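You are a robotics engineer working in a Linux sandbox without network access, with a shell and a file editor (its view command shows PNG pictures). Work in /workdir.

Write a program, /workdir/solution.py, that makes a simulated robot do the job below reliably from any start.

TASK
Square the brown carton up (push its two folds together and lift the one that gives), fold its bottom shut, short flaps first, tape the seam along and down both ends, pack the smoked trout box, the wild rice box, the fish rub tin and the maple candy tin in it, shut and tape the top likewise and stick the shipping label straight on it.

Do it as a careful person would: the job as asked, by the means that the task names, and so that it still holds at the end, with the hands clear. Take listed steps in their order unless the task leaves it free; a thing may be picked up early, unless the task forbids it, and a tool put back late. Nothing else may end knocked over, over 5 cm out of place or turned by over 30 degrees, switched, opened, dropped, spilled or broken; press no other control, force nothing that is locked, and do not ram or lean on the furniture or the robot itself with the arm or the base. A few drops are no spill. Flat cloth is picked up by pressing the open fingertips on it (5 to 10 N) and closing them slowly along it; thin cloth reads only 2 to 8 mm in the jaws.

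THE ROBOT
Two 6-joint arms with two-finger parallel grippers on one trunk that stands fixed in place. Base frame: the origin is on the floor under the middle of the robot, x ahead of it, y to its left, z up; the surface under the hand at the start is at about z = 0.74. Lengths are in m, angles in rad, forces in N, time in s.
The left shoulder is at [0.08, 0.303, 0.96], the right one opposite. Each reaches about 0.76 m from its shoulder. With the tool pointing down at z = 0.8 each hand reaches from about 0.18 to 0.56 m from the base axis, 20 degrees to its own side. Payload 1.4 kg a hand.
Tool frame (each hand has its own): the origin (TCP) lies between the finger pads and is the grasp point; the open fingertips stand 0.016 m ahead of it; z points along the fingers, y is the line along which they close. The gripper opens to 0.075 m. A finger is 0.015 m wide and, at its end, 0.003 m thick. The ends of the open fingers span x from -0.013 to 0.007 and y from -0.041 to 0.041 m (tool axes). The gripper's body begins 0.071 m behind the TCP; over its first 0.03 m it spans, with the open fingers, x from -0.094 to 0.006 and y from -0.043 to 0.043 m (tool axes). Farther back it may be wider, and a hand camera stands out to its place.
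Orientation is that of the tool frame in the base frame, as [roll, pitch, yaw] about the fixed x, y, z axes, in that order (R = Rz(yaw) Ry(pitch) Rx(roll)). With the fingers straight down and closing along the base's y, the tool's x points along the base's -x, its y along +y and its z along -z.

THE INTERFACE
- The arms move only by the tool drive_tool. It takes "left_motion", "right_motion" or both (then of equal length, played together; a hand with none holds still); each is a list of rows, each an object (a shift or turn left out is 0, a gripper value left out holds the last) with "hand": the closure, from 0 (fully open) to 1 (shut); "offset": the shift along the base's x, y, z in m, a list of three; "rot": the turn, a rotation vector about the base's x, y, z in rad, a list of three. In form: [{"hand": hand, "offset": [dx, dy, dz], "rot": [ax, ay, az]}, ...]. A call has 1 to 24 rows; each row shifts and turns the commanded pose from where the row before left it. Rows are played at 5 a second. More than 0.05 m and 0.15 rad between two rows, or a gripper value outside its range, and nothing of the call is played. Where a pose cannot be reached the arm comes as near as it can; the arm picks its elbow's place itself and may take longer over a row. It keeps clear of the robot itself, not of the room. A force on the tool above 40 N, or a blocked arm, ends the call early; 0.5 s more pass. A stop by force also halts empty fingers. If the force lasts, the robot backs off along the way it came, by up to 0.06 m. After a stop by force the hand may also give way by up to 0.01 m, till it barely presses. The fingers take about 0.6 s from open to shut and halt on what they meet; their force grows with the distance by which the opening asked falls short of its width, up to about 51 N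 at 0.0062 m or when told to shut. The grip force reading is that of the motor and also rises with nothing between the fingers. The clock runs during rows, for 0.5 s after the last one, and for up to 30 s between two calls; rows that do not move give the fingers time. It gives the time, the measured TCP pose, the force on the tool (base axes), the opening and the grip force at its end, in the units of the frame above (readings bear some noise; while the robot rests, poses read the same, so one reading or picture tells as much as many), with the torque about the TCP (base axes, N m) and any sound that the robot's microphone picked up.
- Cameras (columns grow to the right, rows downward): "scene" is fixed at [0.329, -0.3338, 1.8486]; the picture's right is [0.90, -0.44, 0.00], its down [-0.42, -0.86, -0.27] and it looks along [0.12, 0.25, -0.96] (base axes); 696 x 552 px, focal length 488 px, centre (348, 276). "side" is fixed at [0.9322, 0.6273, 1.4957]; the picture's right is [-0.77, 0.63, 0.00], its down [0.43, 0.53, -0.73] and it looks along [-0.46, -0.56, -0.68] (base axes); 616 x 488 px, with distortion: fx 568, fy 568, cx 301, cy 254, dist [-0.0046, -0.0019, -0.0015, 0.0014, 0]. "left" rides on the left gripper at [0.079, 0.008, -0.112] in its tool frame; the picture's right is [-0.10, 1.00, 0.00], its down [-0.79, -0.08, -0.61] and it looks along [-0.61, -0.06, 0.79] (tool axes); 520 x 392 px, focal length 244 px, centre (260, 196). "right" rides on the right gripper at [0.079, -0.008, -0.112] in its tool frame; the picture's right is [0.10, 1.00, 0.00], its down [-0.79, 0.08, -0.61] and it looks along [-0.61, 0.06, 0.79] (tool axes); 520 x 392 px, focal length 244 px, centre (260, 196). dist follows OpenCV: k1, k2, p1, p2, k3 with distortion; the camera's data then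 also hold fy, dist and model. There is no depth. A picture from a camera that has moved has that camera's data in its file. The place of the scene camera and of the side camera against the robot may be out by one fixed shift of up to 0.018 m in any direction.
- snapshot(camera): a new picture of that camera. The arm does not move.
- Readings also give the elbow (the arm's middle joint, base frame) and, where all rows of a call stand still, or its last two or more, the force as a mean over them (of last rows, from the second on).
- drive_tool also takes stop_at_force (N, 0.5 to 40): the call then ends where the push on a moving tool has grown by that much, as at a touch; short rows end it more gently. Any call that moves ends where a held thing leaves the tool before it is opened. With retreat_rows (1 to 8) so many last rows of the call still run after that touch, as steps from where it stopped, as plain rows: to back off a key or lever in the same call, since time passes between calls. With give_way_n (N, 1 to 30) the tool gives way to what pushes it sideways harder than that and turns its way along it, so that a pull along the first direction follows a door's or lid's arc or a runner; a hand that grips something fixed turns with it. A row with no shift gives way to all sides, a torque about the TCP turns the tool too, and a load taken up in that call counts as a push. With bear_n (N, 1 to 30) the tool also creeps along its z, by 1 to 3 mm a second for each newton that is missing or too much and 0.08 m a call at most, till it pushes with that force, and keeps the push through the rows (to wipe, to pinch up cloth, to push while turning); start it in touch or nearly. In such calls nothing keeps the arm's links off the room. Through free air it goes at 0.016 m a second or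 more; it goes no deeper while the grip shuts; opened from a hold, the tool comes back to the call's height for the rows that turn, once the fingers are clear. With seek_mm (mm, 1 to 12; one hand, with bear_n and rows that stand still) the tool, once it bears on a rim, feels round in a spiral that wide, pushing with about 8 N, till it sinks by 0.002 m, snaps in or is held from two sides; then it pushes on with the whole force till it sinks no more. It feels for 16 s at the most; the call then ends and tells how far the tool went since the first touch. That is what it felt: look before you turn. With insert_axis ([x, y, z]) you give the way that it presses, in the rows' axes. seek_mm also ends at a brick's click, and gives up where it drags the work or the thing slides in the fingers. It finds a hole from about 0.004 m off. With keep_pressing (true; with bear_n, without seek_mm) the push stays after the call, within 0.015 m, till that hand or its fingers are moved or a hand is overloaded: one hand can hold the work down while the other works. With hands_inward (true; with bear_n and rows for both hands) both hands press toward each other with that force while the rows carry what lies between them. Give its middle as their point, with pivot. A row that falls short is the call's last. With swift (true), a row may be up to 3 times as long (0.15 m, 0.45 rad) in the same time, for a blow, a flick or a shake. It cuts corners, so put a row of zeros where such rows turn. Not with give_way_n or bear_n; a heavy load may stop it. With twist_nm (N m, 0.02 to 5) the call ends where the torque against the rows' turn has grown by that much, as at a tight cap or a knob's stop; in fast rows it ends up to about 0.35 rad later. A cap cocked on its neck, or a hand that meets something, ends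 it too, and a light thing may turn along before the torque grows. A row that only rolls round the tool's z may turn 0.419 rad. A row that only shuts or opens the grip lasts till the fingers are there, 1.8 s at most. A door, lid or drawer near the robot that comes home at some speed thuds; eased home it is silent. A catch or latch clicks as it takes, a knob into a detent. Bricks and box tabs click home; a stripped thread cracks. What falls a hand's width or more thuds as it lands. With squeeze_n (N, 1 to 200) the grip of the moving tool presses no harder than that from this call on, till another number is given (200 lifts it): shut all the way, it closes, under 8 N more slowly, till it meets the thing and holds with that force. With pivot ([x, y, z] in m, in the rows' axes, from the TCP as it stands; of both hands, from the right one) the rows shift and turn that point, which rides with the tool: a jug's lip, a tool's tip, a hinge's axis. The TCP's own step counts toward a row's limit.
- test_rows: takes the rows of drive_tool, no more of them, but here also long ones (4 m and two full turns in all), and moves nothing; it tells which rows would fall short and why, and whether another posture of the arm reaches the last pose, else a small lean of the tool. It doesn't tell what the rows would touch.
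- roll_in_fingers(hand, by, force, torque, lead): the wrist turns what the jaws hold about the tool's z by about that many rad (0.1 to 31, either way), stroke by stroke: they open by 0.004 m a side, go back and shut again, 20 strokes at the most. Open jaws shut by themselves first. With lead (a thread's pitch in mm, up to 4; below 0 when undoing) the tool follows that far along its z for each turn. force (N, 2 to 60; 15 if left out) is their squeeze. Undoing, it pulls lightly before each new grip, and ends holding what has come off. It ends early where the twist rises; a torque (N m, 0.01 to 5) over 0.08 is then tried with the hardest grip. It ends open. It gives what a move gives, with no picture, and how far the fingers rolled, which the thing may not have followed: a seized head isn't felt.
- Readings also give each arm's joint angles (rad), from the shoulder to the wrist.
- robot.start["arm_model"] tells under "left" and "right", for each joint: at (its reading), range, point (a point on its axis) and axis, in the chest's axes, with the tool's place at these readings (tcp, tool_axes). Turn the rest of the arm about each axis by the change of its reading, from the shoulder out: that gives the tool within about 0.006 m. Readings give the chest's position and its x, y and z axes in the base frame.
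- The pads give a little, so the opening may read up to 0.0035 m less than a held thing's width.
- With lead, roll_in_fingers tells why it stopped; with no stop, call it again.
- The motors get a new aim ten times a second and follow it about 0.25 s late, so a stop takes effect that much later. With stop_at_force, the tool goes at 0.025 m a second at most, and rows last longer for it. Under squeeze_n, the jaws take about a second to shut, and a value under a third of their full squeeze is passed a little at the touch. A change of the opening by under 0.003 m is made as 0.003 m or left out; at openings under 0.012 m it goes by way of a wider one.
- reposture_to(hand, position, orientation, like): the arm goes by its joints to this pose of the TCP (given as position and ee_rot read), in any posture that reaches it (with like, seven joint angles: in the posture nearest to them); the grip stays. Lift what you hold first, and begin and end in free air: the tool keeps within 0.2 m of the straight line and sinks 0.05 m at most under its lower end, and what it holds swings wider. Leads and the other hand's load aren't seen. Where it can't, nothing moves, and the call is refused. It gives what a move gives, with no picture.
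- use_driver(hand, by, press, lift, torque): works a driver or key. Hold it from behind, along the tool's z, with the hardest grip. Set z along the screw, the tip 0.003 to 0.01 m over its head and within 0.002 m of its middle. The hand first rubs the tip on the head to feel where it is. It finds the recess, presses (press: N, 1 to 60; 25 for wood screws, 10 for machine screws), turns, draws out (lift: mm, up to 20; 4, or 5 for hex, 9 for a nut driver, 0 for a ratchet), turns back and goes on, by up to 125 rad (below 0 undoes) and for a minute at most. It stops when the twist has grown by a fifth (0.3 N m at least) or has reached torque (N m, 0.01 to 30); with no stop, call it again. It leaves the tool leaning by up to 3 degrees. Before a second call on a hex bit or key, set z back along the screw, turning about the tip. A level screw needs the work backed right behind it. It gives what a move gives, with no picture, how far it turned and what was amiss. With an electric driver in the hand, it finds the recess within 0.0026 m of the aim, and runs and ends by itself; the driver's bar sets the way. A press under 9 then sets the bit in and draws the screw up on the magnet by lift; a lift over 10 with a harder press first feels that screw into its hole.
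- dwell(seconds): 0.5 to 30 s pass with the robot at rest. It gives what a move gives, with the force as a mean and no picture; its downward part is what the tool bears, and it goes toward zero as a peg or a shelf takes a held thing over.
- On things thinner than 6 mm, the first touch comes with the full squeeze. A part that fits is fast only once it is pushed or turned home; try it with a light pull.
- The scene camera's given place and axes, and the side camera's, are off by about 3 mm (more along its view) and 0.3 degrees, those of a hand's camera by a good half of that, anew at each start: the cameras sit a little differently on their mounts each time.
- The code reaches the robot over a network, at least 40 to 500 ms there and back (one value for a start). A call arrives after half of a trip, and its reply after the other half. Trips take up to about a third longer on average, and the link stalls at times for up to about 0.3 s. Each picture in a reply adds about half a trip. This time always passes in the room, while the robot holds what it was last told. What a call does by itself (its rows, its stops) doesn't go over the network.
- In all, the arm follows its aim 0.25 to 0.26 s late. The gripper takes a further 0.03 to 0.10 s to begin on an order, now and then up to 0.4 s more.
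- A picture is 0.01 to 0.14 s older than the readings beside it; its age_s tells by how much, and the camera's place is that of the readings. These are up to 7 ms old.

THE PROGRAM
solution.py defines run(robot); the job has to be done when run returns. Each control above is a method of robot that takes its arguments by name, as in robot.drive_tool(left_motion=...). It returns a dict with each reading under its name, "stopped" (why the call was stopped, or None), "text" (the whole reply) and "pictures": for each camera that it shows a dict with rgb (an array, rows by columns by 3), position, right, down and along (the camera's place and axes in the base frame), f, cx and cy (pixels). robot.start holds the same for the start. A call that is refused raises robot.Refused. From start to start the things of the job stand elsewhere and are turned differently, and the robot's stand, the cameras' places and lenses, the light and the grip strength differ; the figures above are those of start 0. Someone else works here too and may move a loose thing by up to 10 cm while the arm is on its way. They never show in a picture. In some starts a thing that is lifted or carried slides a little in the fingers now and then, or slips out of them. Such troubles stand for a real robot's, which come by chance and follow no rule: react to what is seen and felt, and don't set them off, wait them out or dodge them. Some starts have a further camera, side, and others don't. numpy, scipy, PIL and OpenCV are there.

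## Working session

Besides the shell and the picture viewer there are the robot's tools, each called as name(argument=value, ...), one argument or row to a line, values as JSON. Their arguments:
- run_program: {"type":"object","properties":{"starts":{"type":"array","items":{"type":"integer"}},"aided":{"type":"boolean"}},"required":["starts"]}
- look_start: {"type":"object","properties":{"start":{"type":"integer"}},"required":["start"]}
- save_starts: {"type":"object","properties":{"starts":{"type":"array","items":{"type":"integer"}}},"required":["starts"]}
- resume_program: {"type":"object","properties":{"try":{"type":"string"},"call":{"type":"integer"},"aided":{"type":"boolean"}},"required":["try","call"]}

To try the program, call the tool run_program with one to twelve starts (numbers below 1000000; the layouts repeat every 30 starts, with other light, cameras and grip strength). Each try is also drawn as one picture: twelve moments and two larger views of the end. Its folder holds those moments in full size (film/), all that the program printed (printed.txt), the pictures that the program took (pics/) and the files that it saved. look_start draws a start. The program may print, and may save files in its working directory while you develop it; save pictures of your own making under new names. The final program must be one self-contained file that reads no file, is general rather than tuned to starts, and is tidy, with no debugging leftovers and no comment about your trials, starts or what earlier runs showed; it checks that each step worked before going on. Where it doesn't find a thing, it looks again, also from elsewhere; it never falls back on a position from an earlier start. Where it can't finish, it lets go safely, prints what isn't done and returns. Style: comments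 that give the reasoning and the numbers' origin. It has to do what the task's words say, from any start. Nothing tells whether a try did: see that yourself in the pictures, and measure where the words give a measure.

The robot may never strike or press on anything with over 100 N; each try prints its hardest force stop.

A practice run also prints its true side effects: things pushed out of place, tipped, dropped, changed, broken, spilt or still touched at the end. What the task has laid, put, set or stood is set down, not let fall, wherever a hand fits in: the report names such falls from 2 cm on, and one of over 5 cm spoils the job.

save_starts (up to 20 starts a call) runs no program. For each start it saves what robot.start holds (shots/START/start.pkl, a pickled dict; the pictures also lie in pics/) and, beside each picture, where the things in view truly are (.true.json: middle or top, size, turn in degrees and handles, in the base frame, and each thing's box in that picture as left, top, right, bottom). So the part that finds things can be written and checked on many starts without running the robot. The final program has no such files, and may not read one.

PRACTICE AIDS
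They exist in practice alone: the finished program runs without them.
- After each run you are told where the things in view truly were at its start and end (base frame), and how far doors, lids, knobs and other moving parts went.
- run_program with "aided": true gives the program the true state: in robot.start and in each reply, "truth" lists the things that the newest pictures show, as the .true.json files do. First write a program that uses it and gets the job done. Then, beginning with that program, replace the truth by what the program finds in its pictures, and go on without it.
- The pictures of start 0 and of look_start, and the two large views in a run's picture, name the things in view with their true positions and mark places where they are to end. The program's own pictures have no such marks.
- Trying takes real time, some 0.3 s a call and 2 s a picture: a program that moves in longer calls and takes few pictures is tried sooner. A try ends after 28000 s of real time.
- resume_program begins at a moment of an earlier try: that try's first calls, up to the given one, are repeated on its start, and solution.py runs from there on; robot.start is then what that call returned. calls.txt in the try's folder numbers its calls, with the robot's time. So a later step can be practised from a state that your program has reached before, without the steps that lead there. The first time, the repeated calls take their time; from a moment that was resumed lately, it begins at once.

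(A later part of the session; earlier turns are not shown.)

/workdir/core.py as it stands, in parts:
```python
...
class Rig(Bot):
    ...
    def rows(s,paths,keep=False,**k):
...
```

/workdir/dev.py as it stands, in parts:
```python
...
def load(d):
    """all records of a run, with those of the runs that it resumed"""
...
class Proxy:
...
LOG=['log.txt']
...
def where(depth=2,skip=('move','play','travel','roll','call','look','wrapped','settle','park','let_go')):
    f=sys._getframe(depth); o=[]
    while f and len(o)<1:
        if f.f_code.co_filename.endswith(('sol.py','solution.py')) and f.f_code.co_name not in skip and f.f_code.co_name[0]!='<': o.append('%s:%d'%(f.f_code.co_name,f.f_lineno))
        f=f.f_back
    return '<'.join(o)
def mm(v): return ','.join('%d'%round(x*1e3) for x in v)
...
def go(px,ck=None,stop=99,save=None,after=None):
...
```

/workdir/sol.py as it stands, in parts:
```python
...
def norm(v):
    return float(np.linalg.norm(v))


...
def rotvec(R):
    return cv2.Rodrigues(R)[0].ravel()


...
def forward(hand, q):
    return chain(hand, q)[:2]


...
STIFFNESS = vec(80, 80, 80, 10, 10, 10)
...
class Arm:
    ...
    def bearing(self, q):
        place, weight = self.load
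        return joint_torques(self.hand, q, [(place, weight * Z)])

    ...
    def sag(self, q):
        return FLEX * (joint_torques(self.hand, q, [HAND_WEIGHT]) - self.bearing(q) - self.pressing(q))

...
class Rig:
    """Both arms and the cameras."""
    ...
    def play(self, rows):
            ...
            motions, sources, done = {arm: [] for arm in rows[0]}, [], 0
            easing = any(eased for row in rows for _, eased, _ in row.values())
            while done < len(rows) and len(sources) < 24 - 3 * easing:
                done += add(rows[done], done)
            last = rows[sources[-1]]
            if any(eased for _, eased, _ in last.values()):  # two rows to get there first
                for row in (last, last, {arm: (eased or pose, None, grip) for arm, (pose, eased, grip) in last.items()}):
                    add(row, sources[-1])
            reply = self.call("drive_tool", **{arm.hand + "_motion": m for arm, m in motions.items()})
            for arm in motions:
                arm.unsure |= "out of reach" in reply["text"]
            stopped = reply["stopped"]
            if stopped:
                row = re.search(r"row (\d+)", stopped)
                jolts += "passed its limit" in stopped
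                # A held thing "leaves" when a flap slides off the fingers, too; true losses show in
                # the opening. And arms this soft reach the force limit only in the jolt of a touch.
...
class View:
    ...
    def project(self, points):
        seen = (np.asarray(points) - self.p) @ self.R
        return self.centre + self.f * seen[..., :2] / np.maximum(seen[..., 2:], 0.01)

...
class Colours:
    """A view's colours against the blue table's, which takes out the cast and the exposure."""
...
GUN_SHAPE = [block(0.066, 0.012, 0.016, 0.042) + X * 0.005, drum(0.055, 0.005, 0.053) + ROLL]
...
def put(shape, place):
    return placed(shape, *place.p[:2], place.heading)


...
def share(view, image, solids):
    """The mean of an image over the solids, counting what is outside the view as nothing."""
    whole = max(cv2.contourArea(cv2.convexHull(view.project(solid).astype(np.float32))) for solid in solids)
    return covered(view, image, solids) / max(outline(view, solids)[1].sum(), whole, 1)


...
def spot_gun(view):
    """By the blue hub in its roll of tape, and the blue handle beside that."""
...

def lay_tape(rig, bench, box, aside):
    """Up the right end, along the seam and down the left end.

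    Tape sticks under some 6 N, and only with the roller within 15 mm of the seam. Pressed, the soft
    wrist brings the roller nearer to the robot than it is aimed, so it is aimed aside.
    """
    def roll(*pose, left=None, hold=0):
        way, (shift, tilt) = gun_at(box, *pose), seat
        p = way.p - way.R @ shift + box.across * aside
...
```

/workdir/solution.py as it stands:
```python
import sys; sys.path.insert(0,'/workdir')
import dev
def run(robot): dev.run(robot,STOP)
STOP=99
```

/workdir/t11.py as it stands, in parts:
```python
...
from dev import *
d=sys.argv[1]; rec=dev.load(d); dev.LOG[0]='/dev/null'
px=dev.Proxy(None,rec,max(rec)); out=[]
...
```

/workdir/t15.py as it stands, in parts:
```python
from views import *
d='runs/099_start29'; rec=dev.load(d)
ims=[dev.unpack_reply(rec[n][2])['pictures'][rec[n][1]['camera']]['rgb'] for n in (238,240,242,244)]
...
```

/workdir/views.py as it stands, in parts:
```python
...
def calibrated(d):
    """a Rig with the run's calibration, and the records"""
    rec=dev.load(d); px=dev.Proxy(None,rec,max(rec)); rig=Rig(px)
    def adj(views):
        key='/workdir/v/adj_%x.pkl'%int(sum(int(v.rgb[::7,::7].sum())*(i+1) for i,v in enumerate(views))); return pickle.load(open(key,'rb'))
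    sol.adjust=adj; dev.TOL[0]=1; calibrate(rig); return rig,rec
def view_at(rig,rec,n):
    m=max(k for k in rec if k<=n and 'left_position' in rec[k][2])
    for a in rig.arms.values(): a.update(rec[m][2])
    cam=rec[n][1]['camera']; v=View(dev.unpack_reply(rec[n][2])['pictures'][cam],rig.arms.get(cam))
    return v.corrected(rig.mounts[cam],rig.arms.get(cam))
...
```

View /workdir/runs/099_start17/film/11_1135s.png

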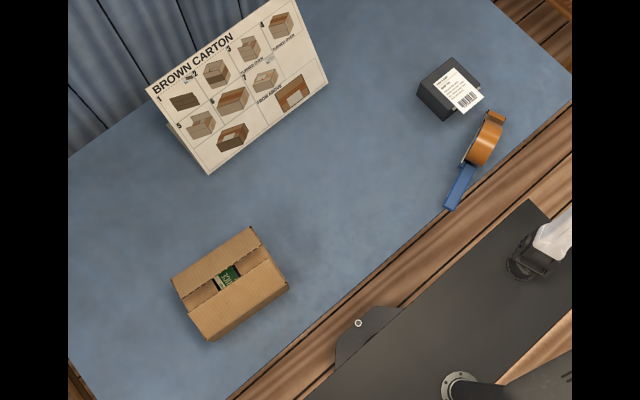

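```bash
cd /workdir && cat moved.py | head -30; for r in 095 096 099; do ./py moved.py $r | cut -c1-220; done; grep -h "still_there False" -B1 runs/09[569]*/log.txt | grep share | wc -l
```

```text
# moved.py RUN: things that moved while no hand held or was near them
import dev,sys,glob,re
from sol import *
for d in sorted(glob.glob('/workdir/runs/%s_start*'%sys.argv[1].zfill(3))):
    rec=dev.load(d); last={}; o=[]; hist=[]
    for n in sorted(rec):
        r=rec[n][2]
        if 'left_position' in r: hist.append((n,vec(*r['left_position']),vec(*r['right_position']),r['time']))
        for t in r.get('truth',[]):
            nm=t['name']
            if nm.startswith('brown carton ') : continue
            c=vec(*t['centre'])
            if nm in last and norm(c-last[nm][1])>.012:
                n0=last[nm][0]; near=min(min(norm(l-x),norm(rr-x)) for k,l,rr,_ in hist if k>=n0-1 for x in(c,last[nm][1]))
                if near>(.2 if 'carton' in nm or 'gun' in nm else .07) and not(c[0]<.56 and abs(c[1]+.05)<.17 and n>300 and 'gun' not in nm): o.append('%d-%d %.0fs %s %s near %.2f'%(n0,n,hist[-1][3],nm[:12],dev.mm(c-last[nm][1]),near))
            last[nm]=(n,c)
    print(d.split('/')[-1],o)
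095_start1 ['77-78 170s maple candy  80,22,0 near 0.10', '185-186 374s brown carton -24,-26,7 near 0.21', '187-188 376s brown carton 16,-2,2 near 0.20']
095_start10 ['151-152 292s brown carton -23,-23,8 near 0.21', '153-154 294s brown carton 14,-1,3 near 0.20']
095_start11 []
095_start12 ['138-139 298s brown carton -18,2,29 near 0.20', '142-143 303s brown carton -25,-26,7 near 0.21', '144-145 306s brown carton 15,-1,2 near 0.20']
095_start13 ['64-65 156s smoked trout 34,76,0 near 0.08', '147-148 326s brown carton -21,-26,9 near 0.21', '149-150 328s brown carton 14,-2,1 near 0.20']
095_start15 ['125-126 296s brown carton -27,-20,8 near 0.21', '127-128 298s brown carton 15,-1,2 near 0.20', '262-266 596s blue tape gu 31,-57,-26 near 0.37']
095_start21 []
095_start3 ['140-141 300s brown carton -23,-23,8 near 0.20', '142-143 303s brown carton 14,-2,1 near 0.20']
095_start4 []
095_start6 []
095_start7 ['159-160 322s brown carton -23,-22,8 near 0.20']
095_start9 []
096_start11 []
096_start12 ['148-149 315s brown carton -17,2,26 near 0.20', '152-153 320s brown carton -21,-26,7 near 0.21', '154-155 323s brown carton 15,-1,2 near 0.20']
096_start13 ['133-134 305s brown carton -24,-25,7 near 0.21', '135-136 308s brown carton 15,-1,2 near 0.20']
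096_start17 []
096_start18 []
096_start20 []
096_start21 ['150-151 296s brown carton -23,-26,7 near 0.20']
096_start24 ['62-63 137s smoked trout -11,16,0 near 0.09']
096_start3 ['138-139 297s brown carton -19,-24,9 near 0.20', '140-141 299s brown carton 16,0,2 near 0.20']
096_start7 ['182-183 363s brown carton -25,-22,8 near 0.21', '184-185 365s brown carton 16,-1,3 near 0.20']
096_start8 []
096_start9 []
099_start12 ['136-137 297s brown carton -23,-22,7 near 0.21', '138-139 299s brown carton 16,0,1 near 0.20']
099_start15 ['120-121 290s brown carton -28,-21,7 near 0.21', '122-123 293s brown carton 13,-1,2 near 0.20']
099_start17 ['578-579 1075s smoked trout 10,97,0 near 0.22', '578-579 1075s wild rice bo 10,97,0 near 0.19', '578-579 1075s fish rub tin 11,97,0 near 0.22', '578-579 1075s maple candy  11,97,0 near 0.22', '595-596 1105s 
099_start18 ['178-179 343s brown carton -30,-18,8 near 0.20', '180-181 345s brown carton 15,-2,1 near 0.20']
099_start20 ['322-323 606s maple candy  57,39,0 near 0.09']
099_start22 ['115-116 254s brown carton -27,-22,8 near 0.21', '117-118 256s brown carton 15,-1,3 near 0.21']
099_start23 []
099_start25 ['153-154 293s brown carton -25,-19,8 near 0.21', '155-156 295s brown carton 15,0,2 near 0.20']
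099_start26 ['119-120 255s brown carton -25,-23,7 near 0.20', '121-122 257s brown carton 14,-1,2 near 0.20']
099_start27 []
099_start28 ['177-178 370s brown carton -25,-22,7 near 0.20', '179-180 372s brown carton 15,-2,2 near 0.20']
099_start29 []
16
```

```bash
cd /workdir && cat > t17.py <<'E'
# planned and measured gaps at the end of each pressing call
import dev,sys,glob,pickle,os
from dev import *
d=sys.argv[1]; rec=dev.load(d); dev.LOG[0]='/dev/null'
px=dev.Proxy(None,rec,max(rec)); out={}
C=Rig.call
def call(self,control,**a):
    r=C(self,control,**a)
    if control=='drive_tool':
        for h,A in self.arms.items():
            q=A.read_q-A.bearing(A.read_q)/STIFFNESS*-1*0.75 if r['stopped'] else A.read_q
            tp=forward(h,q+A.offsets+A.sag(q))
            pl=norm(rotvec(A.sent[1]@A.R.T)); me=norm(rotvec(A.sent[1]@tp[1].T))
            if max(pl,me)>.3: out.setdefault((where(2),h[0]),[]).append((me,pl,norm(A.sent[0]-tp[0]-A.shift),px.n,rotvec(A.sent[1]@tp[1].T)))
    return r
Rig.call=call
try: dev.go(px)
except dev.Diverged: pass
print(d[5:],' | '.join('%s%s me %.3f pl %.3f pos %.3f @%d %s'%(k[0].replace('lay_tape','lt'),k[1],*max(v,key=lambda x:x[0])[:4],dev.mm(max(v,key=lambda x:x[0])[4]/10)) for k,v in out.items()))
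E
for s in 12 23 15 27; do ./py t17.py runs/099_start$s & if (( $(jobs -r | wc -l) >= 2 )); then wait -n; fi; done; wait; sed -n '1838,1848p' sol.py
```

```text
The strip is cut short, because an arm stopped (stopped in row 6 (right hand): the arm was blocked; the commanded pose is now the measured one).
099_start12 calibrate:598l me 0.038 pl 0.574 pos 0.010 @15 -2,-3,-2 | calibrate:598r me 0.037 pl 0.574 pos 0.011 @35 2,-3,2 | open_folds:1394r me 0.394 pl 0.408 pos 0.087 @111 36,-7,13 | open_folds:1394l me 0.362 pl 0.343 pos 0.092 @111 -32,13,-12 | stand_up:1448r me 0.115 pl 1.284 pos 0.015 @127 4,-10,2 | fold_near_flap:1697r me 0.112 pl 0.303 pos 0.017 @195 5,-10,2 | press_over:1648l me 0.302 pl 0.293 pos 0.097 @204 23,20,2 | press_over:1653l me 0.302 pl 0.293 pos 0.097 @205 23,20,2 | hold_seam:1721l me 0.341 pl 0.290 pos 0.097 @265 28,19,-1 | take_gun:1184l me 0.329 pl 0.325 pos 0.099 @220 27,19,1 | take_gun:1184r me 0.105 pl 0.449 pos 0.004 @219 2,-10,0 | take_gun:1185l me 0.329 pl 0.325 pos 0.099 @221 27,19,1 | reach:394l me 0.329 pl 0.325 pos 0.099 @224 27,19,1 | reach:396l me 0.329 pl 0.325 pos 0.099 @225 27,19,1 | take_gun:1187l me 0.329 pl 0.325 pos 0.099 @227 27,19,1 | take_gun:1191l me 0.329 pl 0.325 pos 0.099 @228 27,19,1 | fetch_gun:1795l me 0.330 pl 0.325 pos 0.099 @230 27,19,1 | lt:1835l me 0.330 pl 0.325 pos 0.099 @232 27,19,1 | lt:1837l me 0.330 pl 0.325 pos 0.099 @233 27,19,1 | lt:1838l me 0.330 pl 0.325 pos 0.099 @234 27,19,1 | lt:1839l me 0.330 pl 0.325 pos 0.099 @235 27,19,1 | lt:1843l me 0.330 pl 0.325 pos 0.099 @236 27,19,1 | lt:1844l me 0.328 pl 0.289 pos 0.108 @237 26,20,-1 | lt:1844r me 0.432 pl 0.392 pos 0.097 @237 21,-27,27 | tape_seam:1925r me 0.085 pl 0.425 pos 0.029 @249 -7,-4,0 | is_taped:1913l me 0.044 pl 0.744 pos 0.008 @253 3,2,-2 | is_taped:1913r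 me 0.108 pl 0.582 pos 0.007 @253 5,-10,0 | see_while_held:1614r me 0.093 pl 0.485 pos 0.016 @259 -4,-8,-3 | hold_seam:1726l me 0.028 pl 0.334 pos 0.004 @281 3,1,-1
The strip is cut short, because an arm stopped (stopped in row 6 (right hand): the arm was blocked; the commanded pose is now the measured one).
099_start23 calibrate:598l me 0.033 pl 0.574 pos 0.009 @15 -2,-2,-1 | calibrate:598r me 0.039 pl 0.574 pos 0.010 @35 2,-3,1 | open_folds:1394r me 0.353 pl 0.367 pos 0.087 @125 33,-6,10 | open_folds:1394l me 0.380 pl 0.387 pos 0.081 @125 -34,11,-11 | stand_up:1448r me 0.112 pl 1.340 pos 0.019 @141 3,-11,-1 | fold_near_flap:1697r me 0.088 pl 0.336 pos 0.015 @210 4,-8,-1 | hold_seam:1721l me 0.304 pl 0.283 pos 0.100 @231 22,21,1 | take_gun:1184l me 0.304 pl 0.283 pos 0.100 @235 22,21,1 | take_gun:1184r me 0.090 pl 0.959 pos 0.011 @234 -2,-9,-2 | take_gun:1185l me 0.304 pl 0.283 pos 0.100 @236 22,21,1 | reach:394l me 0.304 pl 0.283 pos 0.100 @239 23,20,1 | take_gun:1187l me 0.304 pl 0.283 pos 0.100 @240 23,20,1 | take_gun:1191l me 0.302 pl 0.283 pos 0.100 @241 22,20,1 | fetch_gun:1795l me 0.305 pl 0.283 pos 0.100 @243 23,20,1 | lt:1835l me 0.303 pl 0.283 pos 0.100 @245 23,20,1 | lt:1837l me 0.303 pl 0.283 pos 0.100 @246 23,20,1 | lt:1838l me 0.303 pl 0.283 pos 0.100 @247 23,20,1 | lt:1839l me 0.303 pl 0.283 pos 0.100 @249 23,20,1 | lt:1843l me 0.303 pl 0.283 pos 0.100 @250 23,20,1 | lt:1844l me 0.328 pl 0.268 pos 0.113 @251 24,22,-2 | lt:1844r me 0.436 pl 0.400 pos 0.098 @251 24,-27,25 | tape_seam:1925r me 0.109 pl 1.016 pos 0.018 @625 -5,-8,-5 | is_taped:1913l me 0.046 pl 0.694 pos 0.008 @354 -2,3,-3 | is_taped:1913r me 0.072 pl 0.365 pos 0.006 @267 0,-7,-3 | lt:1845l me 0.302 pl 0.292 pos 0.099 @312 23,20,0 | lt:1847l me 0.302 pl 0.292 pos 0.099 @313 23,20,0 | lt:1848l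 me 0.302 pl 0.292 pos 0.099 @314 23,20,0 | lt:1849l me 0.302 pl 0.292 pos 0.099 @315 23,20,0 | lt:1851l me 0.302 pl 0.292 pos 0.099 @316 23,20,0 | lt:1854l me 0.020 pl 0.435 pos 0.003 @595 -2,0,-1 | lt:1866l me 0.303 pl 0.281 pos 0.101 @329 21,22,-3 | lt:1867l me 0.302 pl 0.281 pos 0.101 @330 21,22,-3 | lt:1868l me 0.304 pl 0.281 pos 0.101 @331 21,22,-3 | lt:1869l me 0.304 pl 0.281 pos 0.101 @332 21,22,-3 | lt:1870l me 0.305 pl 0.281 pos 0.101 @333 21,22,-3 | turn_over:1968l me 0.043 pl 0.724 pos 0.012 @359 -4,1,-1 | turn_over:1971l me 0.044 pl 1.675 pos 0.013 @362 -1,1,-4 | carry_by_flaps:1551l me 0.031 pl 0.341 pos 0.008 @378 -2,-1,-2 | is_packed:2029l me 0.045 pl 0.732 pos 0.012 @482 -4,0,0 | use_gun:1891r me 0.217 pl 0.351 pos 0.061 @616 4,-21,1 | stick_label:2114l me 0.037 pl 0.720 pos 0.009 @634 -4,1,-1 | stick_label:2132l me 0.025 pl 0.438 pos 0.008 @650 -1,1,-2 | put_gun_back:2160r me 0.082 pl 0.415 pos 0.005 @665 2,-8,-2
099_start15 calibrate:598l me 0.037 pl 0.574 pos 0.010 @16 -2,-2,-2 | calibrate:598r me 0.038 pl 0.574 pos 0.011 @36 2,-3,2 | open_folds:1394l me 0.364 pl 0.355 pos 0.084 @96 -33,14,-6 | open_folds:1394r me 0.321 pl 0.326 pos 0.088 @96 31,-4,9 | stand_up:1448r me 0.090 pl 1.353 pos 0.011 @112 0,-8,-3 | press_over:1648l me 0.292 pl 0.302 pos 0.094 @186 18,22,6 | press_over:1653l me 0.292 pl 0.302 pos 0.094 @187 18,22,6 | hold_seam:1721l me 0.326 pl 0.322 pos 0.095 @198 24,20,8 | take_gun:1184l me 0.326 pl 0.322 pos 0.095 @201 24,20,8 | take_gun:1184r me 0.080 pl 0.458 pos 0.007 @201 -4,-7,-3 | reach:394l me 0.326 pl 0.322 pos 0.095 @204 24,20,8 | take_gun:1187l me 0.328 pl 0.322 pos 0.095 @205 24,20,8 | take_gun:1191l me 0.328 pl 0.322 pos 0.095 @206 24,20,8 | fetch_gun:1795l me 0.328 pl 0.322 pos 0.095 @207 24,20,8 | lt:1835l me 0.328 pl 0.322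 pos 0.095 @210 24,20,8 | lt:1837l me 0.328 pl 0.322 pos 0.095 @211 24,20,8 | lt:1838l me 0.328 pl 0.322 pos 0.095 @212 24,20,8 | lt:1839l me 0.329 pl 0.322 pos 0.095 @214 24,20,8 | lt:1843l me 0.334 pl 0.322 pos 0.095 @221 25,20,8 | lt:1844l me 0.306 pl 0.298 pos 0.095 @216 21,22,6 | lt:1844r me 0.405 pl 0.417 pos 0.086 @216 27,-20,22 | lt:1845l me 0.334 pl 0.322 pos 0.095 @220 25,20,8 | lt:1847l me 0.333 pl 0.322 pos 0.095 @230 25,20,8 | lt:1848l me 0.333 pl 0.322 pos 0.095 @231 25,20,8 | lt:1849l me 0.333 pl 0.322 pos 0.095 @232 25,20,8 | lt:1851l me 0.334 pl 0.322 pos 0.095 @233 25,20,8 | lt:1854l me 0.059 pl 0.347 pos 0.007 @498 -2,0,6 | lt:1866l me 0.306 pl 0.297 pos 0.097 @246 21,21,5 | lt:1867l me 0.305 pl 0.297 pos 0.096 @247 21,21,5 | lt:1868l me 0.306 pl 0.297 pos 0.097 @248 21,21,5 | lt:1869l me 0.308 pl 0.297 pos 0.097 @249 22,21,6 | lt:1870l me 0.308 pl 0.297 pos 0.097 @250 22,21,6 | tape_seam:1925r me 0.083 pl 0.486 pos 0.010 @266 -7,-2,-5 | is_taped:1913l me 0.042 pl 0.748 pos 0.002 @533 -1,1,4 | turn_over:1968l me 0.067 pl 0.656 pos 0.010 @275 0,1,7 | turn_over:1971l me 0.047 pl 1.733 pos 0.009 @278 -4,3,2 | carry_by_flaps:1551l me 0.047 pl 0.408 pos 0.008 @293 0,0,5 | is_packed:2029l me 0.067 pl 0.649 pos 0.008 @369 0,2,6 | press_over:1648r me 0.318 pl 0.307 pos 0.093 @447 -5,31,-4 | reach:396l me 0.291 pl 0.308 pos 0.096 @468 21,19,8 | use_gun:1891r me 0.203 pl 0.336 pos 0.052 @520 4,-20,-1 | stick_label:2114l me 0.064 pl 0.635 pos 0.008 @538 0,1,6 | stick_label:2132l me 0.054 pl 0.444 pos 0.006 @555 -3,0,5 | put_gun_back:2160r me 0.055 pl 0.599 pos 0.002 @571 -2,-4,-2
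099_start27 calibrate:598l me 0.031 pl 0.574 pos 0.009 @15 -1,-3,-1 | calibrate:598r me 0.035 pl 0.574 pos 0.010 @35 1,-3,1 | open_folds:1394l me 0.332 pl 0.332 pos 0.080 @124 -30,12,-6 | open_folds:1394r me 0.339 pl 0.340 pos 0.088 @124 29,-6,16 | stand_up:1448r me 0.104 pl 1.297 pos 0.016 @140 -3,-9,4 | press_over:1648l me 0.303 pl 0.309 pos 0.098 @220 19,22,8 | press_over:1653l me 0.303 pl 0.309 pos 0.098 @221 19,22,8 | hold_seam:1721l me 0.351 pl 0.339 pos 0.099 @232 27,20,9 | take_gun:1184l me 0.353 pl 0.339 pos 0.099 @236 28,20,9 | take_gun:1184r me 0.092 pl 0.900 pos 0.004 @235 -5,-6,5 | take_gun:1185l me 0.353 pl 0.339 pos 0.099 @237 28,20,9 | reach:394l me 0.353 pl 0.339 pos 0.099 @240 28,20,9 | take_gun:1187l me 0.353 pl 0.339 pos 0.099 @241 28,20,9 | take_gun:1191l me 0.353 pl 0.339 pos 0.099 @242 28,20,9 | fetch_gun:1795l me 0.354 pl 0.339 pos 0.099 @243 28,20,9 | fetch_gun:1795r me 0.242 pl 0.303 pos 0.055 @243 -13,-20,0 | lt:1835l me 0.354 pl 0.339 pos 0.099 @246 28,20,9 | lt:1837l me 0.354 pl 0.339 pos 0.099 @247 28,20,9 | lt:1838l me 0.354 pl 0.339 pos 0.099 @248 28,20,9 | lt:1839l me 0.354 pl 0.339 pos 0.099 @250 28,20,9 | lt:1843l me 0.363 pl 0.339 pos 0.099 @263 29,20,9 | lt:1844l me 0.321 pl 0.306 pos 0.098 @264 24,20,6 | lt:1844r me 0.373 pl 0.369 pos 0.092 @258 18,-22,24 | lt:1845l me 0.361 pl 0.339 pos 0.099 @262 29,20,9 | lt:1847l me 0.358 pl 0.339 pos 0.100 @266 29,20,9 | lt:1848l me 0.358 pl 0.339 pos 0.100 @267 29,20,9 | lt:1849l me 0.358 pl 0.339 pos 0.100 @268 29,20,9 | lt:1851l me 0.358 pl 0.339 pos 0.099 @271 29,20,9 | lt:1854l me 0.077 pl 0.341 pos 0.002 @541 -1,3,7 | lt:1866l me 0.320 pl 0.293 pos 0.099 @282 24,20,7 | lt:1867l me 0.320 pl 0.293 pos 0.100 @283 24,20,7 | lt:1868l me 0.321 pl 0.293 pos 0.100 @284 24,20,7 | lt:1869l me 0.321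 pl 0.293 pos 0.100 @285 24,20,7 | lt:1870l me 0.321 pl 0.293 pos 0.100 @286 24,20,7 | tape_seam:1925r me 0.071 pl 1.123 pos 0.011 @303 -5,-3,4 | is_taped:1913l me 0.057 pl 0.754 pos 0.004 @577 2,1,5 | turn_over:1968l me 0.079 pl 0.653 pos 0.008 @312 1,3,7 | turn_over:1971l me 0.069 pl 1.764 pos 0.013 @315 -4,5,3 | carry_by_flaps:1551l me 0.067 pl 0.350 pos 0.006 @330 0,3,6 | is_packed:2029l me 0.078 pl 0.646 pos 0.007 @404 2,4,7 | reach:396l me 0.319 pl 0.312 pos 0.100 @509 24,20,9 | stick_label:2114l me 0.079 pl 0.631 pos 0.009 @582 2,4,7 | stick_label:2132l me 0.075 pl 0.438 pos 0.006 @602 -2,2,7 | put_gun_back:2160r me 0.099 pl 0.511 pos 0.004 @619 -2,-8,6
        rig.settle("right")
        roll(-END_WALL, -0.062, 93)
        # Rolled upwards, the soft wrist would turn and lose the push, so the roller dabs the wall.
        # The left hand's press on the seam keeps the carton from sliding.
        for up in (-0.062, -0.049, -0.036, -0.023, -0.011):
            roll(-END_WALL, up, 93, 1)
            roll(-END_WALL, up, 93, 10, -2, left=Way(push=-18 * Z - 4 * box.along), hold=1)
            roll(-END_WALL, up, 93, 1, left=Way(push=-18 * Z))
        # Pressed, the roller would not climb the edge; lifted over it, it draws the tape tight there.
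        roll(-END_WALL, 0, 86, 1, 1)
        roll(-0.118, 0.02, 80)
```

```bash
cd /workdir && ./lg 099_12 236 250 | cut -c1-170; ./lg 099_23 250 262 | cut -c1-170; cat parts/70* | sed -n 1,130p
```

```text
236 lay_tape:1843 R[0,0,-4 r1 w21.7] c 446,-108,871 h-2.8 t90 w92 B[90 95 90 90] G 449,-279,1102 y115 t88 
237 lay_tape:1844 L[0,0,0 r0 w57.3] R[0,0,0 r0 w21.7] c 448,-110,871 h-2.8 t90 w92 B[90 95 83 83] G 450,-282,1072 y171 t82 
238 lay_tape:1854 L[-3,4,-11 r2] B[88 95 53 53] G 450,-279,1071 y162 t82 
239 use_gun:1885 R[-1,7,-10 r3 w21.7] B[88 95 53 53] G 450,-275,1062 y165 t81 
240 use_gun:1891 R[-1,7,-11 r4 w21.7] B[- 95 53 53] G 431,-338,1117 y-92 t89 
242 set_down:1214 R[-1,6,2 r2 w21.7] B[- 95 53 -] G 262,-258,801 y-81 t1 
245 set_down:1216 R[-2,0,2 r2 w21.7] B[- 95 53 -] G 261,-265,769 y-81 t0 
246 set_down:1217 R[-2,0,2 r2 w21.7] 
247 set_down:1217 R[-2,1,2 r2 w54.9] 
248 set_down:1218 R[-1,5,2 r2 w54.9] B[- 95 53 53] G 261,-265,769 y-81 t0 
250 tape_seam:1925 L[-3,2,-11 r2] R[0,10,0 r3 w54.9] G 261,-265,769 y-81 t0 
250 lay_tape:1843 R[0,0,-5 r1 w21.8] c 438,-112,871 h-1.3 t90 w92 B[90 94 90 90] G 442,-282,1104 y86 t90 
251 lay_tape:1844 L[0,0,0 r0 w57.5] R[0,0,0 r0 w21.8] c 440,-115,871 h-1.5 t90 w92 B[90 94 83 81] G 443,-282,1071 y175 t83 
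252 lay_tape:1854 L[-3,4,-13 r3] B[87 94 53 52] G 443,-280,1071 y167 t83 
253 use_gun:1885 R[-1,6,-11 r2 w21.8] B[87 94 53 52] G 443,-276,1059 y169 t82 
254 use_gun:1891 R[-1,7,-12 r4 w21.8] B[87 94 53 52] G 434,-343,1113 y-91 t89 
256 set_down:1214 R[-3,6,2 r2 w21.8] B[- 94 - 52] G 496,-329,792 y-73 t21 
259 set_down:1216 R[1,5,4 r2 w21.8] B[- 94 - 52] G 494,-327,771 y-70 t1 
260 set_down:1217 R[2,4,4 r1 w21.8] B[- 94 - 52] G 494,-328,771 y-70 t1 
261 set_down:1217 R[1,4,3 r1 w54.8] B[- 94 - 52] G 494,-327,769 y-70 t0 
262 set_down:1218 R[0,6,-2 r3 w54.8] B[- 94 53 52] G 494,-327,769 y-70 t0 
# ---------------------------------------------------------------- squaring up

class Box:
    """Points across a carton (away from the robot), along it (to the left) and above a height."""

    def __init__(self, place, height):
        self.origin, self.heading = at_height(place.p, height), place.heading
        self.across, self.along = ahead(place.heading), ahead(place.heading + 90)

    def at(self, across=0.0, along=0.0, up=0.0):
        return self.origin + self.across * across + self.along * along + Z * up


def open_folds(rig, flat, opening, slack):
    """Push the folds together and swing the right one up and over; say whether the carton opened.

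    Flat, the walls are at dead centre, and only a push at the height of the right fold's crease
    has leverage. So that hand has one fingertip on the table and the other, a little open, at the
    crease. The short wall under that fold turns about the end of the long wall that stays down.
    The left hand is a mere stop. It lands with some slack, so as not to come down on the card.
    """
    box, H = Box(flat._replace(p=flat.p + ahead(flat.heading + 90) * slack), TABLE), turn(Z, flat.heading)
    left_R, right_R, bear = H @ down(10, 8, -32), H @ down(-10, 8, 25), -2 * Z
    crease = (opening + 0.006) * math.sin(math.radians(25))

    def stop(back=0.0, up=0.0, push=0.0):
        return Way(tip_at(box.at(0, FLAT_HALF[1] + 0.003 + back, up), left_R, 0.002), left_R, 1,
                   ZERO if up else bear - box.along * push)

    def lifter(angle, radius, push=0.0, lift=0.0, up=0.0):
        p = box.at(0, HALF_W - HALF_L, crease + up) - turn(box.across, -angle) @ box.along * radius
        return Way(tip_at(p, right_R, 0.002, opening / 2 + 0.003), right_R, closure(opening), box.along * push + Z * lift)

    def stop_holds():
        return rig.left.lag() @ box.along > -0.015

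    rig.travel(left=rig.left.swing(stop(0.014, 0.14)), right=rig.right.swing(lifter(0, 0.175 + slack, up=0.14)))
    rig.move(left=stop(0.008, 0.018), right=lifter(0, 0.172 + slack, up=0.018))
    rig.settle(*SIDE)
    opened = False
    if still_there(rig, FLAT_SHAPE, flat):
        # A leaning fingertip judders when it slides on the table. So both close in above it, and
        # the right one brings the carton up to the left one.
        rig.move(left=[stop(0.003, 0.004), stop(0.001, 0.001), stop(0.001), stop(0.001), stop(0.001, push=1), stop(push=6)],
                 right=[lifter(0, 0.167 + slack, up=0.004), lifter(0, 0.163 + slack, up=0.001), lifter(0, 0.161, 0, -1),
                        lifter(0, 0.159, 1, -1), lifter(0, 0.159, 3, -1), lifter(0, 0.161, 6, -1)], step=0.004)
        for angle, push in ((6, 8), (7, 13), (7, 20), (15, 9), (35, 7), (50, 6)):
            if stop_holds() and (push < 20 or rig.right.lag()[2] < 0.006):  # no harder, once the fold rises
                rig.move(left=stop(push=push), right=lifter(angle, 0.161 if angle < 40 else 0.158, push, 0.6 + 0.06 * push), step=0.01)
        # Tilted as one plate, it would hold the hands 0.04 m farther apart.
        opened = stop_holds() and (rig.left.lag() - rig.right.lag()) @ box.along < 0.012
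        if not opened:
            rig.move(left=[stop(push=3), stop(up=0.015 * (not stop_holds()))],
                     right=[lifter(10, 0.165, 2), lifter(0, 0.175, up=0.005)], step=0.015)
    if opened:
        for angle, radius, push in ((60, 0.155, 5), (80, 0.15, 3.5), (100, 0.148, 3)):
            rig.move(left=stop(push=push), right=lifter(angle, radius, push, 0.5), step=0.012)
        rig.move(right=lifter(106, 0.15, 3, -3), step=0.01)
    rig.move(left=[stop(0.012, 0.004 if opened else 0.02), stop(0.05, 0.06), stop(0.14, 0.18)])
    if opened:
        # A crease keeps 0.6 of the angle it is held at, so go on to the walls' limit of 135.
        rig.move(right=[lifter(angle, 0.155, 2.5, -4) for angle in (120, 133)], step=0.012, hold=28)
        rig.move(right=[lifter(120, 0.158, 1.5, -2), lifter(105, 0.16, 1, -1), lifter(90, 0.16), lifter(75, 0.162),
                        lifter(60, 0.2), lifter(60, 0.24)], step=0.015)
    rig.move(right=rig.right.rise(0.97))
    return opened


def see_lying(rig, guess):
    """The opened carton's place and the slant of its short walls; no place if it fell flat again."""
    rig.park(*SIDE)
    place, (slant,), match = fit_carton(rig.look(), lying_tube, guess, (80,), (12,))
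    return place if match > 0.78 and 60 < slant < 102 else None, slant


def square_up(rig, bench):
    for opening, slack in ((0.015, 0.003), (0.015, 0.007), (0.010, 0.005), (0.020, 0.003), (0.012, 0.008)):
        place_flat(rig, bench)
        if open_folds(rig, bench.flat, opening, slack):
            bench.carton, _ = see_lying(rig, Place(bench.flat.p + ahead(bench.flat.heading + 90) * HALF_W, bench.flat.heading))
            if bench.carton:
                return
    raise Failed("the carton did not open")


def stand_up(rig, bench):
    """Pinch the upper flap at the near end and lift that end, while the far end slides in under it."""
    arm = rig.right

    def hand(foot, heading, tilt, bend, back=0.0):
        """foot is the middle of the lower far edge; the flap is bent up from the table by bend."""
        H = turn(Z, heading)
        hinge = turn(Y, tilt) @ vec(-WALL - FLAP, -0.03, 2 * HALF_W + 0.002)
        R = H @ turn(Y, bend) @ frame(ahead(45), ahead(-45))
        return Way(foot + H @ (hinge - turn(Y, bend) @ X * 0.055) - R[:, 2] * back, R)

    for _ in range(3):
        tube, slant = see_lying(rig, bench.carton)
        if not tube:
            raise Failed("the carton did not stay open")
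        start = tube.p + ahead(tube.heading) * FLAT_HALF[0]
        ready = hand(start, tube.heading, 0, 28, 0.06)
        rig.travel(right=arm.swing(Way(ready.p + vec(0, -0.03, 0.09), ready.R, 0)) + [ready])
        rig.settle("right")
        if still_there(rig, lying_tube(slant), tube):
            rig.move(right=hand(start, tube.heading, 0, 28), step=0.015)
            rig.move(right=Way(grip=1))
            if has_card(arm):
                break
            rig.move(right=[Way(grip=0), ready])
        rig.move(right=arm.rise(1.02))
    else:
        raise Failed("the carton's flap could not be pinched")
    end = STAND_AT.p - X * HALF_W + Y * 0.015
    # Share of the foot's way, tilt, bend and lift. The lift at 68 lets the foot come all the way.
    for f, tilt, bend, up in ((0.1, 12, 40, 0), (0.25, 25, 52, 0), (0.45, 40, 66, 0), (0.7, 55, 78, 0.002),
                              (1, 68, 85, 0.008), (1, 68, 85, 0), (1, 76, 85, -0.001), (1, 84, 86, -0.001), (1, 90, 87, -0.001)):
        rig.move(right=hand(start + (end - start) * f + Z * up, tube.heading * (1 - f), tilt, bend), step=0.02, swivel=0.08)
    if not has_card(arm):
        raise Failed("the carton's flap slipped out of the fingers")
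    rig.move(right=Way(grip=0.5))
    rig.move(right=hand(end, 0, 90, 87, 0.08))
    rig.travel(right=arm.raised(arm.p + vec(0, -0.08, 0.03), arm.R))
    bench.carton = STAND_AT


def has_card(arm):
    return 0.0012 < arm.opening < 0.007
```

```bash
cd /workdir && cat > t18.py <<'E'
import views,sys
from sol import *
rig,rec=views.calibrated('runs/099_start29'); rows=[]
for n in (240,261,244):
    v=views.view_at(rig,rec,n); c=Colours(v); g=spot_gun(v); im=v.rgb[...,::-1].copy(); m=np.zeros_like(im)
    m[c.table]=(90,90,90); m[c.blue]=(255,0,0); m[c.brown]=(40,80,120); m[c.orange]=(0,140,255)
    if g:
        for s in put(GUN_SHAPE,g):
            for i in (im,m): cv2.polylines(i,[cv2.convexHull(v.project(s).astype(np.int32))],True,(0,255,0),1)
        h,r=put(GUN_SHAPE,g); print(n,g,share(v,c.blue,[h]),share(v,c.table,[h]))
    rows.append(np.hstack([im,m]))
cv2.imwrite('v/m.png',np.vstack(rows))
E
./py t18.py; grep -h "lay_tape" runs/099*/log.txt runs/096*/log.txt | grep -o "lay_tape:[0-9]* .*R\[[-0-9]*,[-0-9]*,[-0-9]*" | sed 's/ .*,/ /' | awk '{k=$1; if(!(k in mx)||$2>mx[k])mx[k]=$2; n[k]++; if($2>20)c[k]++} END{for(k in mx)print k,n[k],mx[k],c[k]+0}' | sort | tail -19 | tr '\n' ';'
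```

```text
240 Place(p=array([ 0.36003733, -0.42125986,  0.74      ]), heading=np.float64(117.0)) 0.27343097 0.0
261 Place(p=array([ 0.36520382, -0.42680358,  0.74      ]), heading=np.float64(117.375)) 0.2796226 0.0
244 Place(p=array([ 0.31682873, -0.31009451,  0.74      ]), heading=np.float64(-69.75)) 0.6622814805944878 0.004450207867723796
lay_tape:1843 102 47 3;lay_tape:1844 102 50 3;lay_tape:1845 100 47 3;lay_tape:1846 19 10 0;lay_tape:1847 39 11 0;lay_tape:1848 39 20 0;lay_tape:1849 38 18 0;lay_tape:1851 60 4 0;lay_tape:1854 72 10 0;lay_tape:1856 20 1 0;lay_tape:1857 20 -1 0;lay_tape:1858 20 13 0;lay_tape:1860 20 14 0;lay_tape:1862 20 26 1;lay_tape:1867 20 24 1;lay_tape:1868 20 21 1;lay_tape:1869 20 38 1;lay_tape:1870 20 37 1;lay_tape:1875 80 35 4;
```

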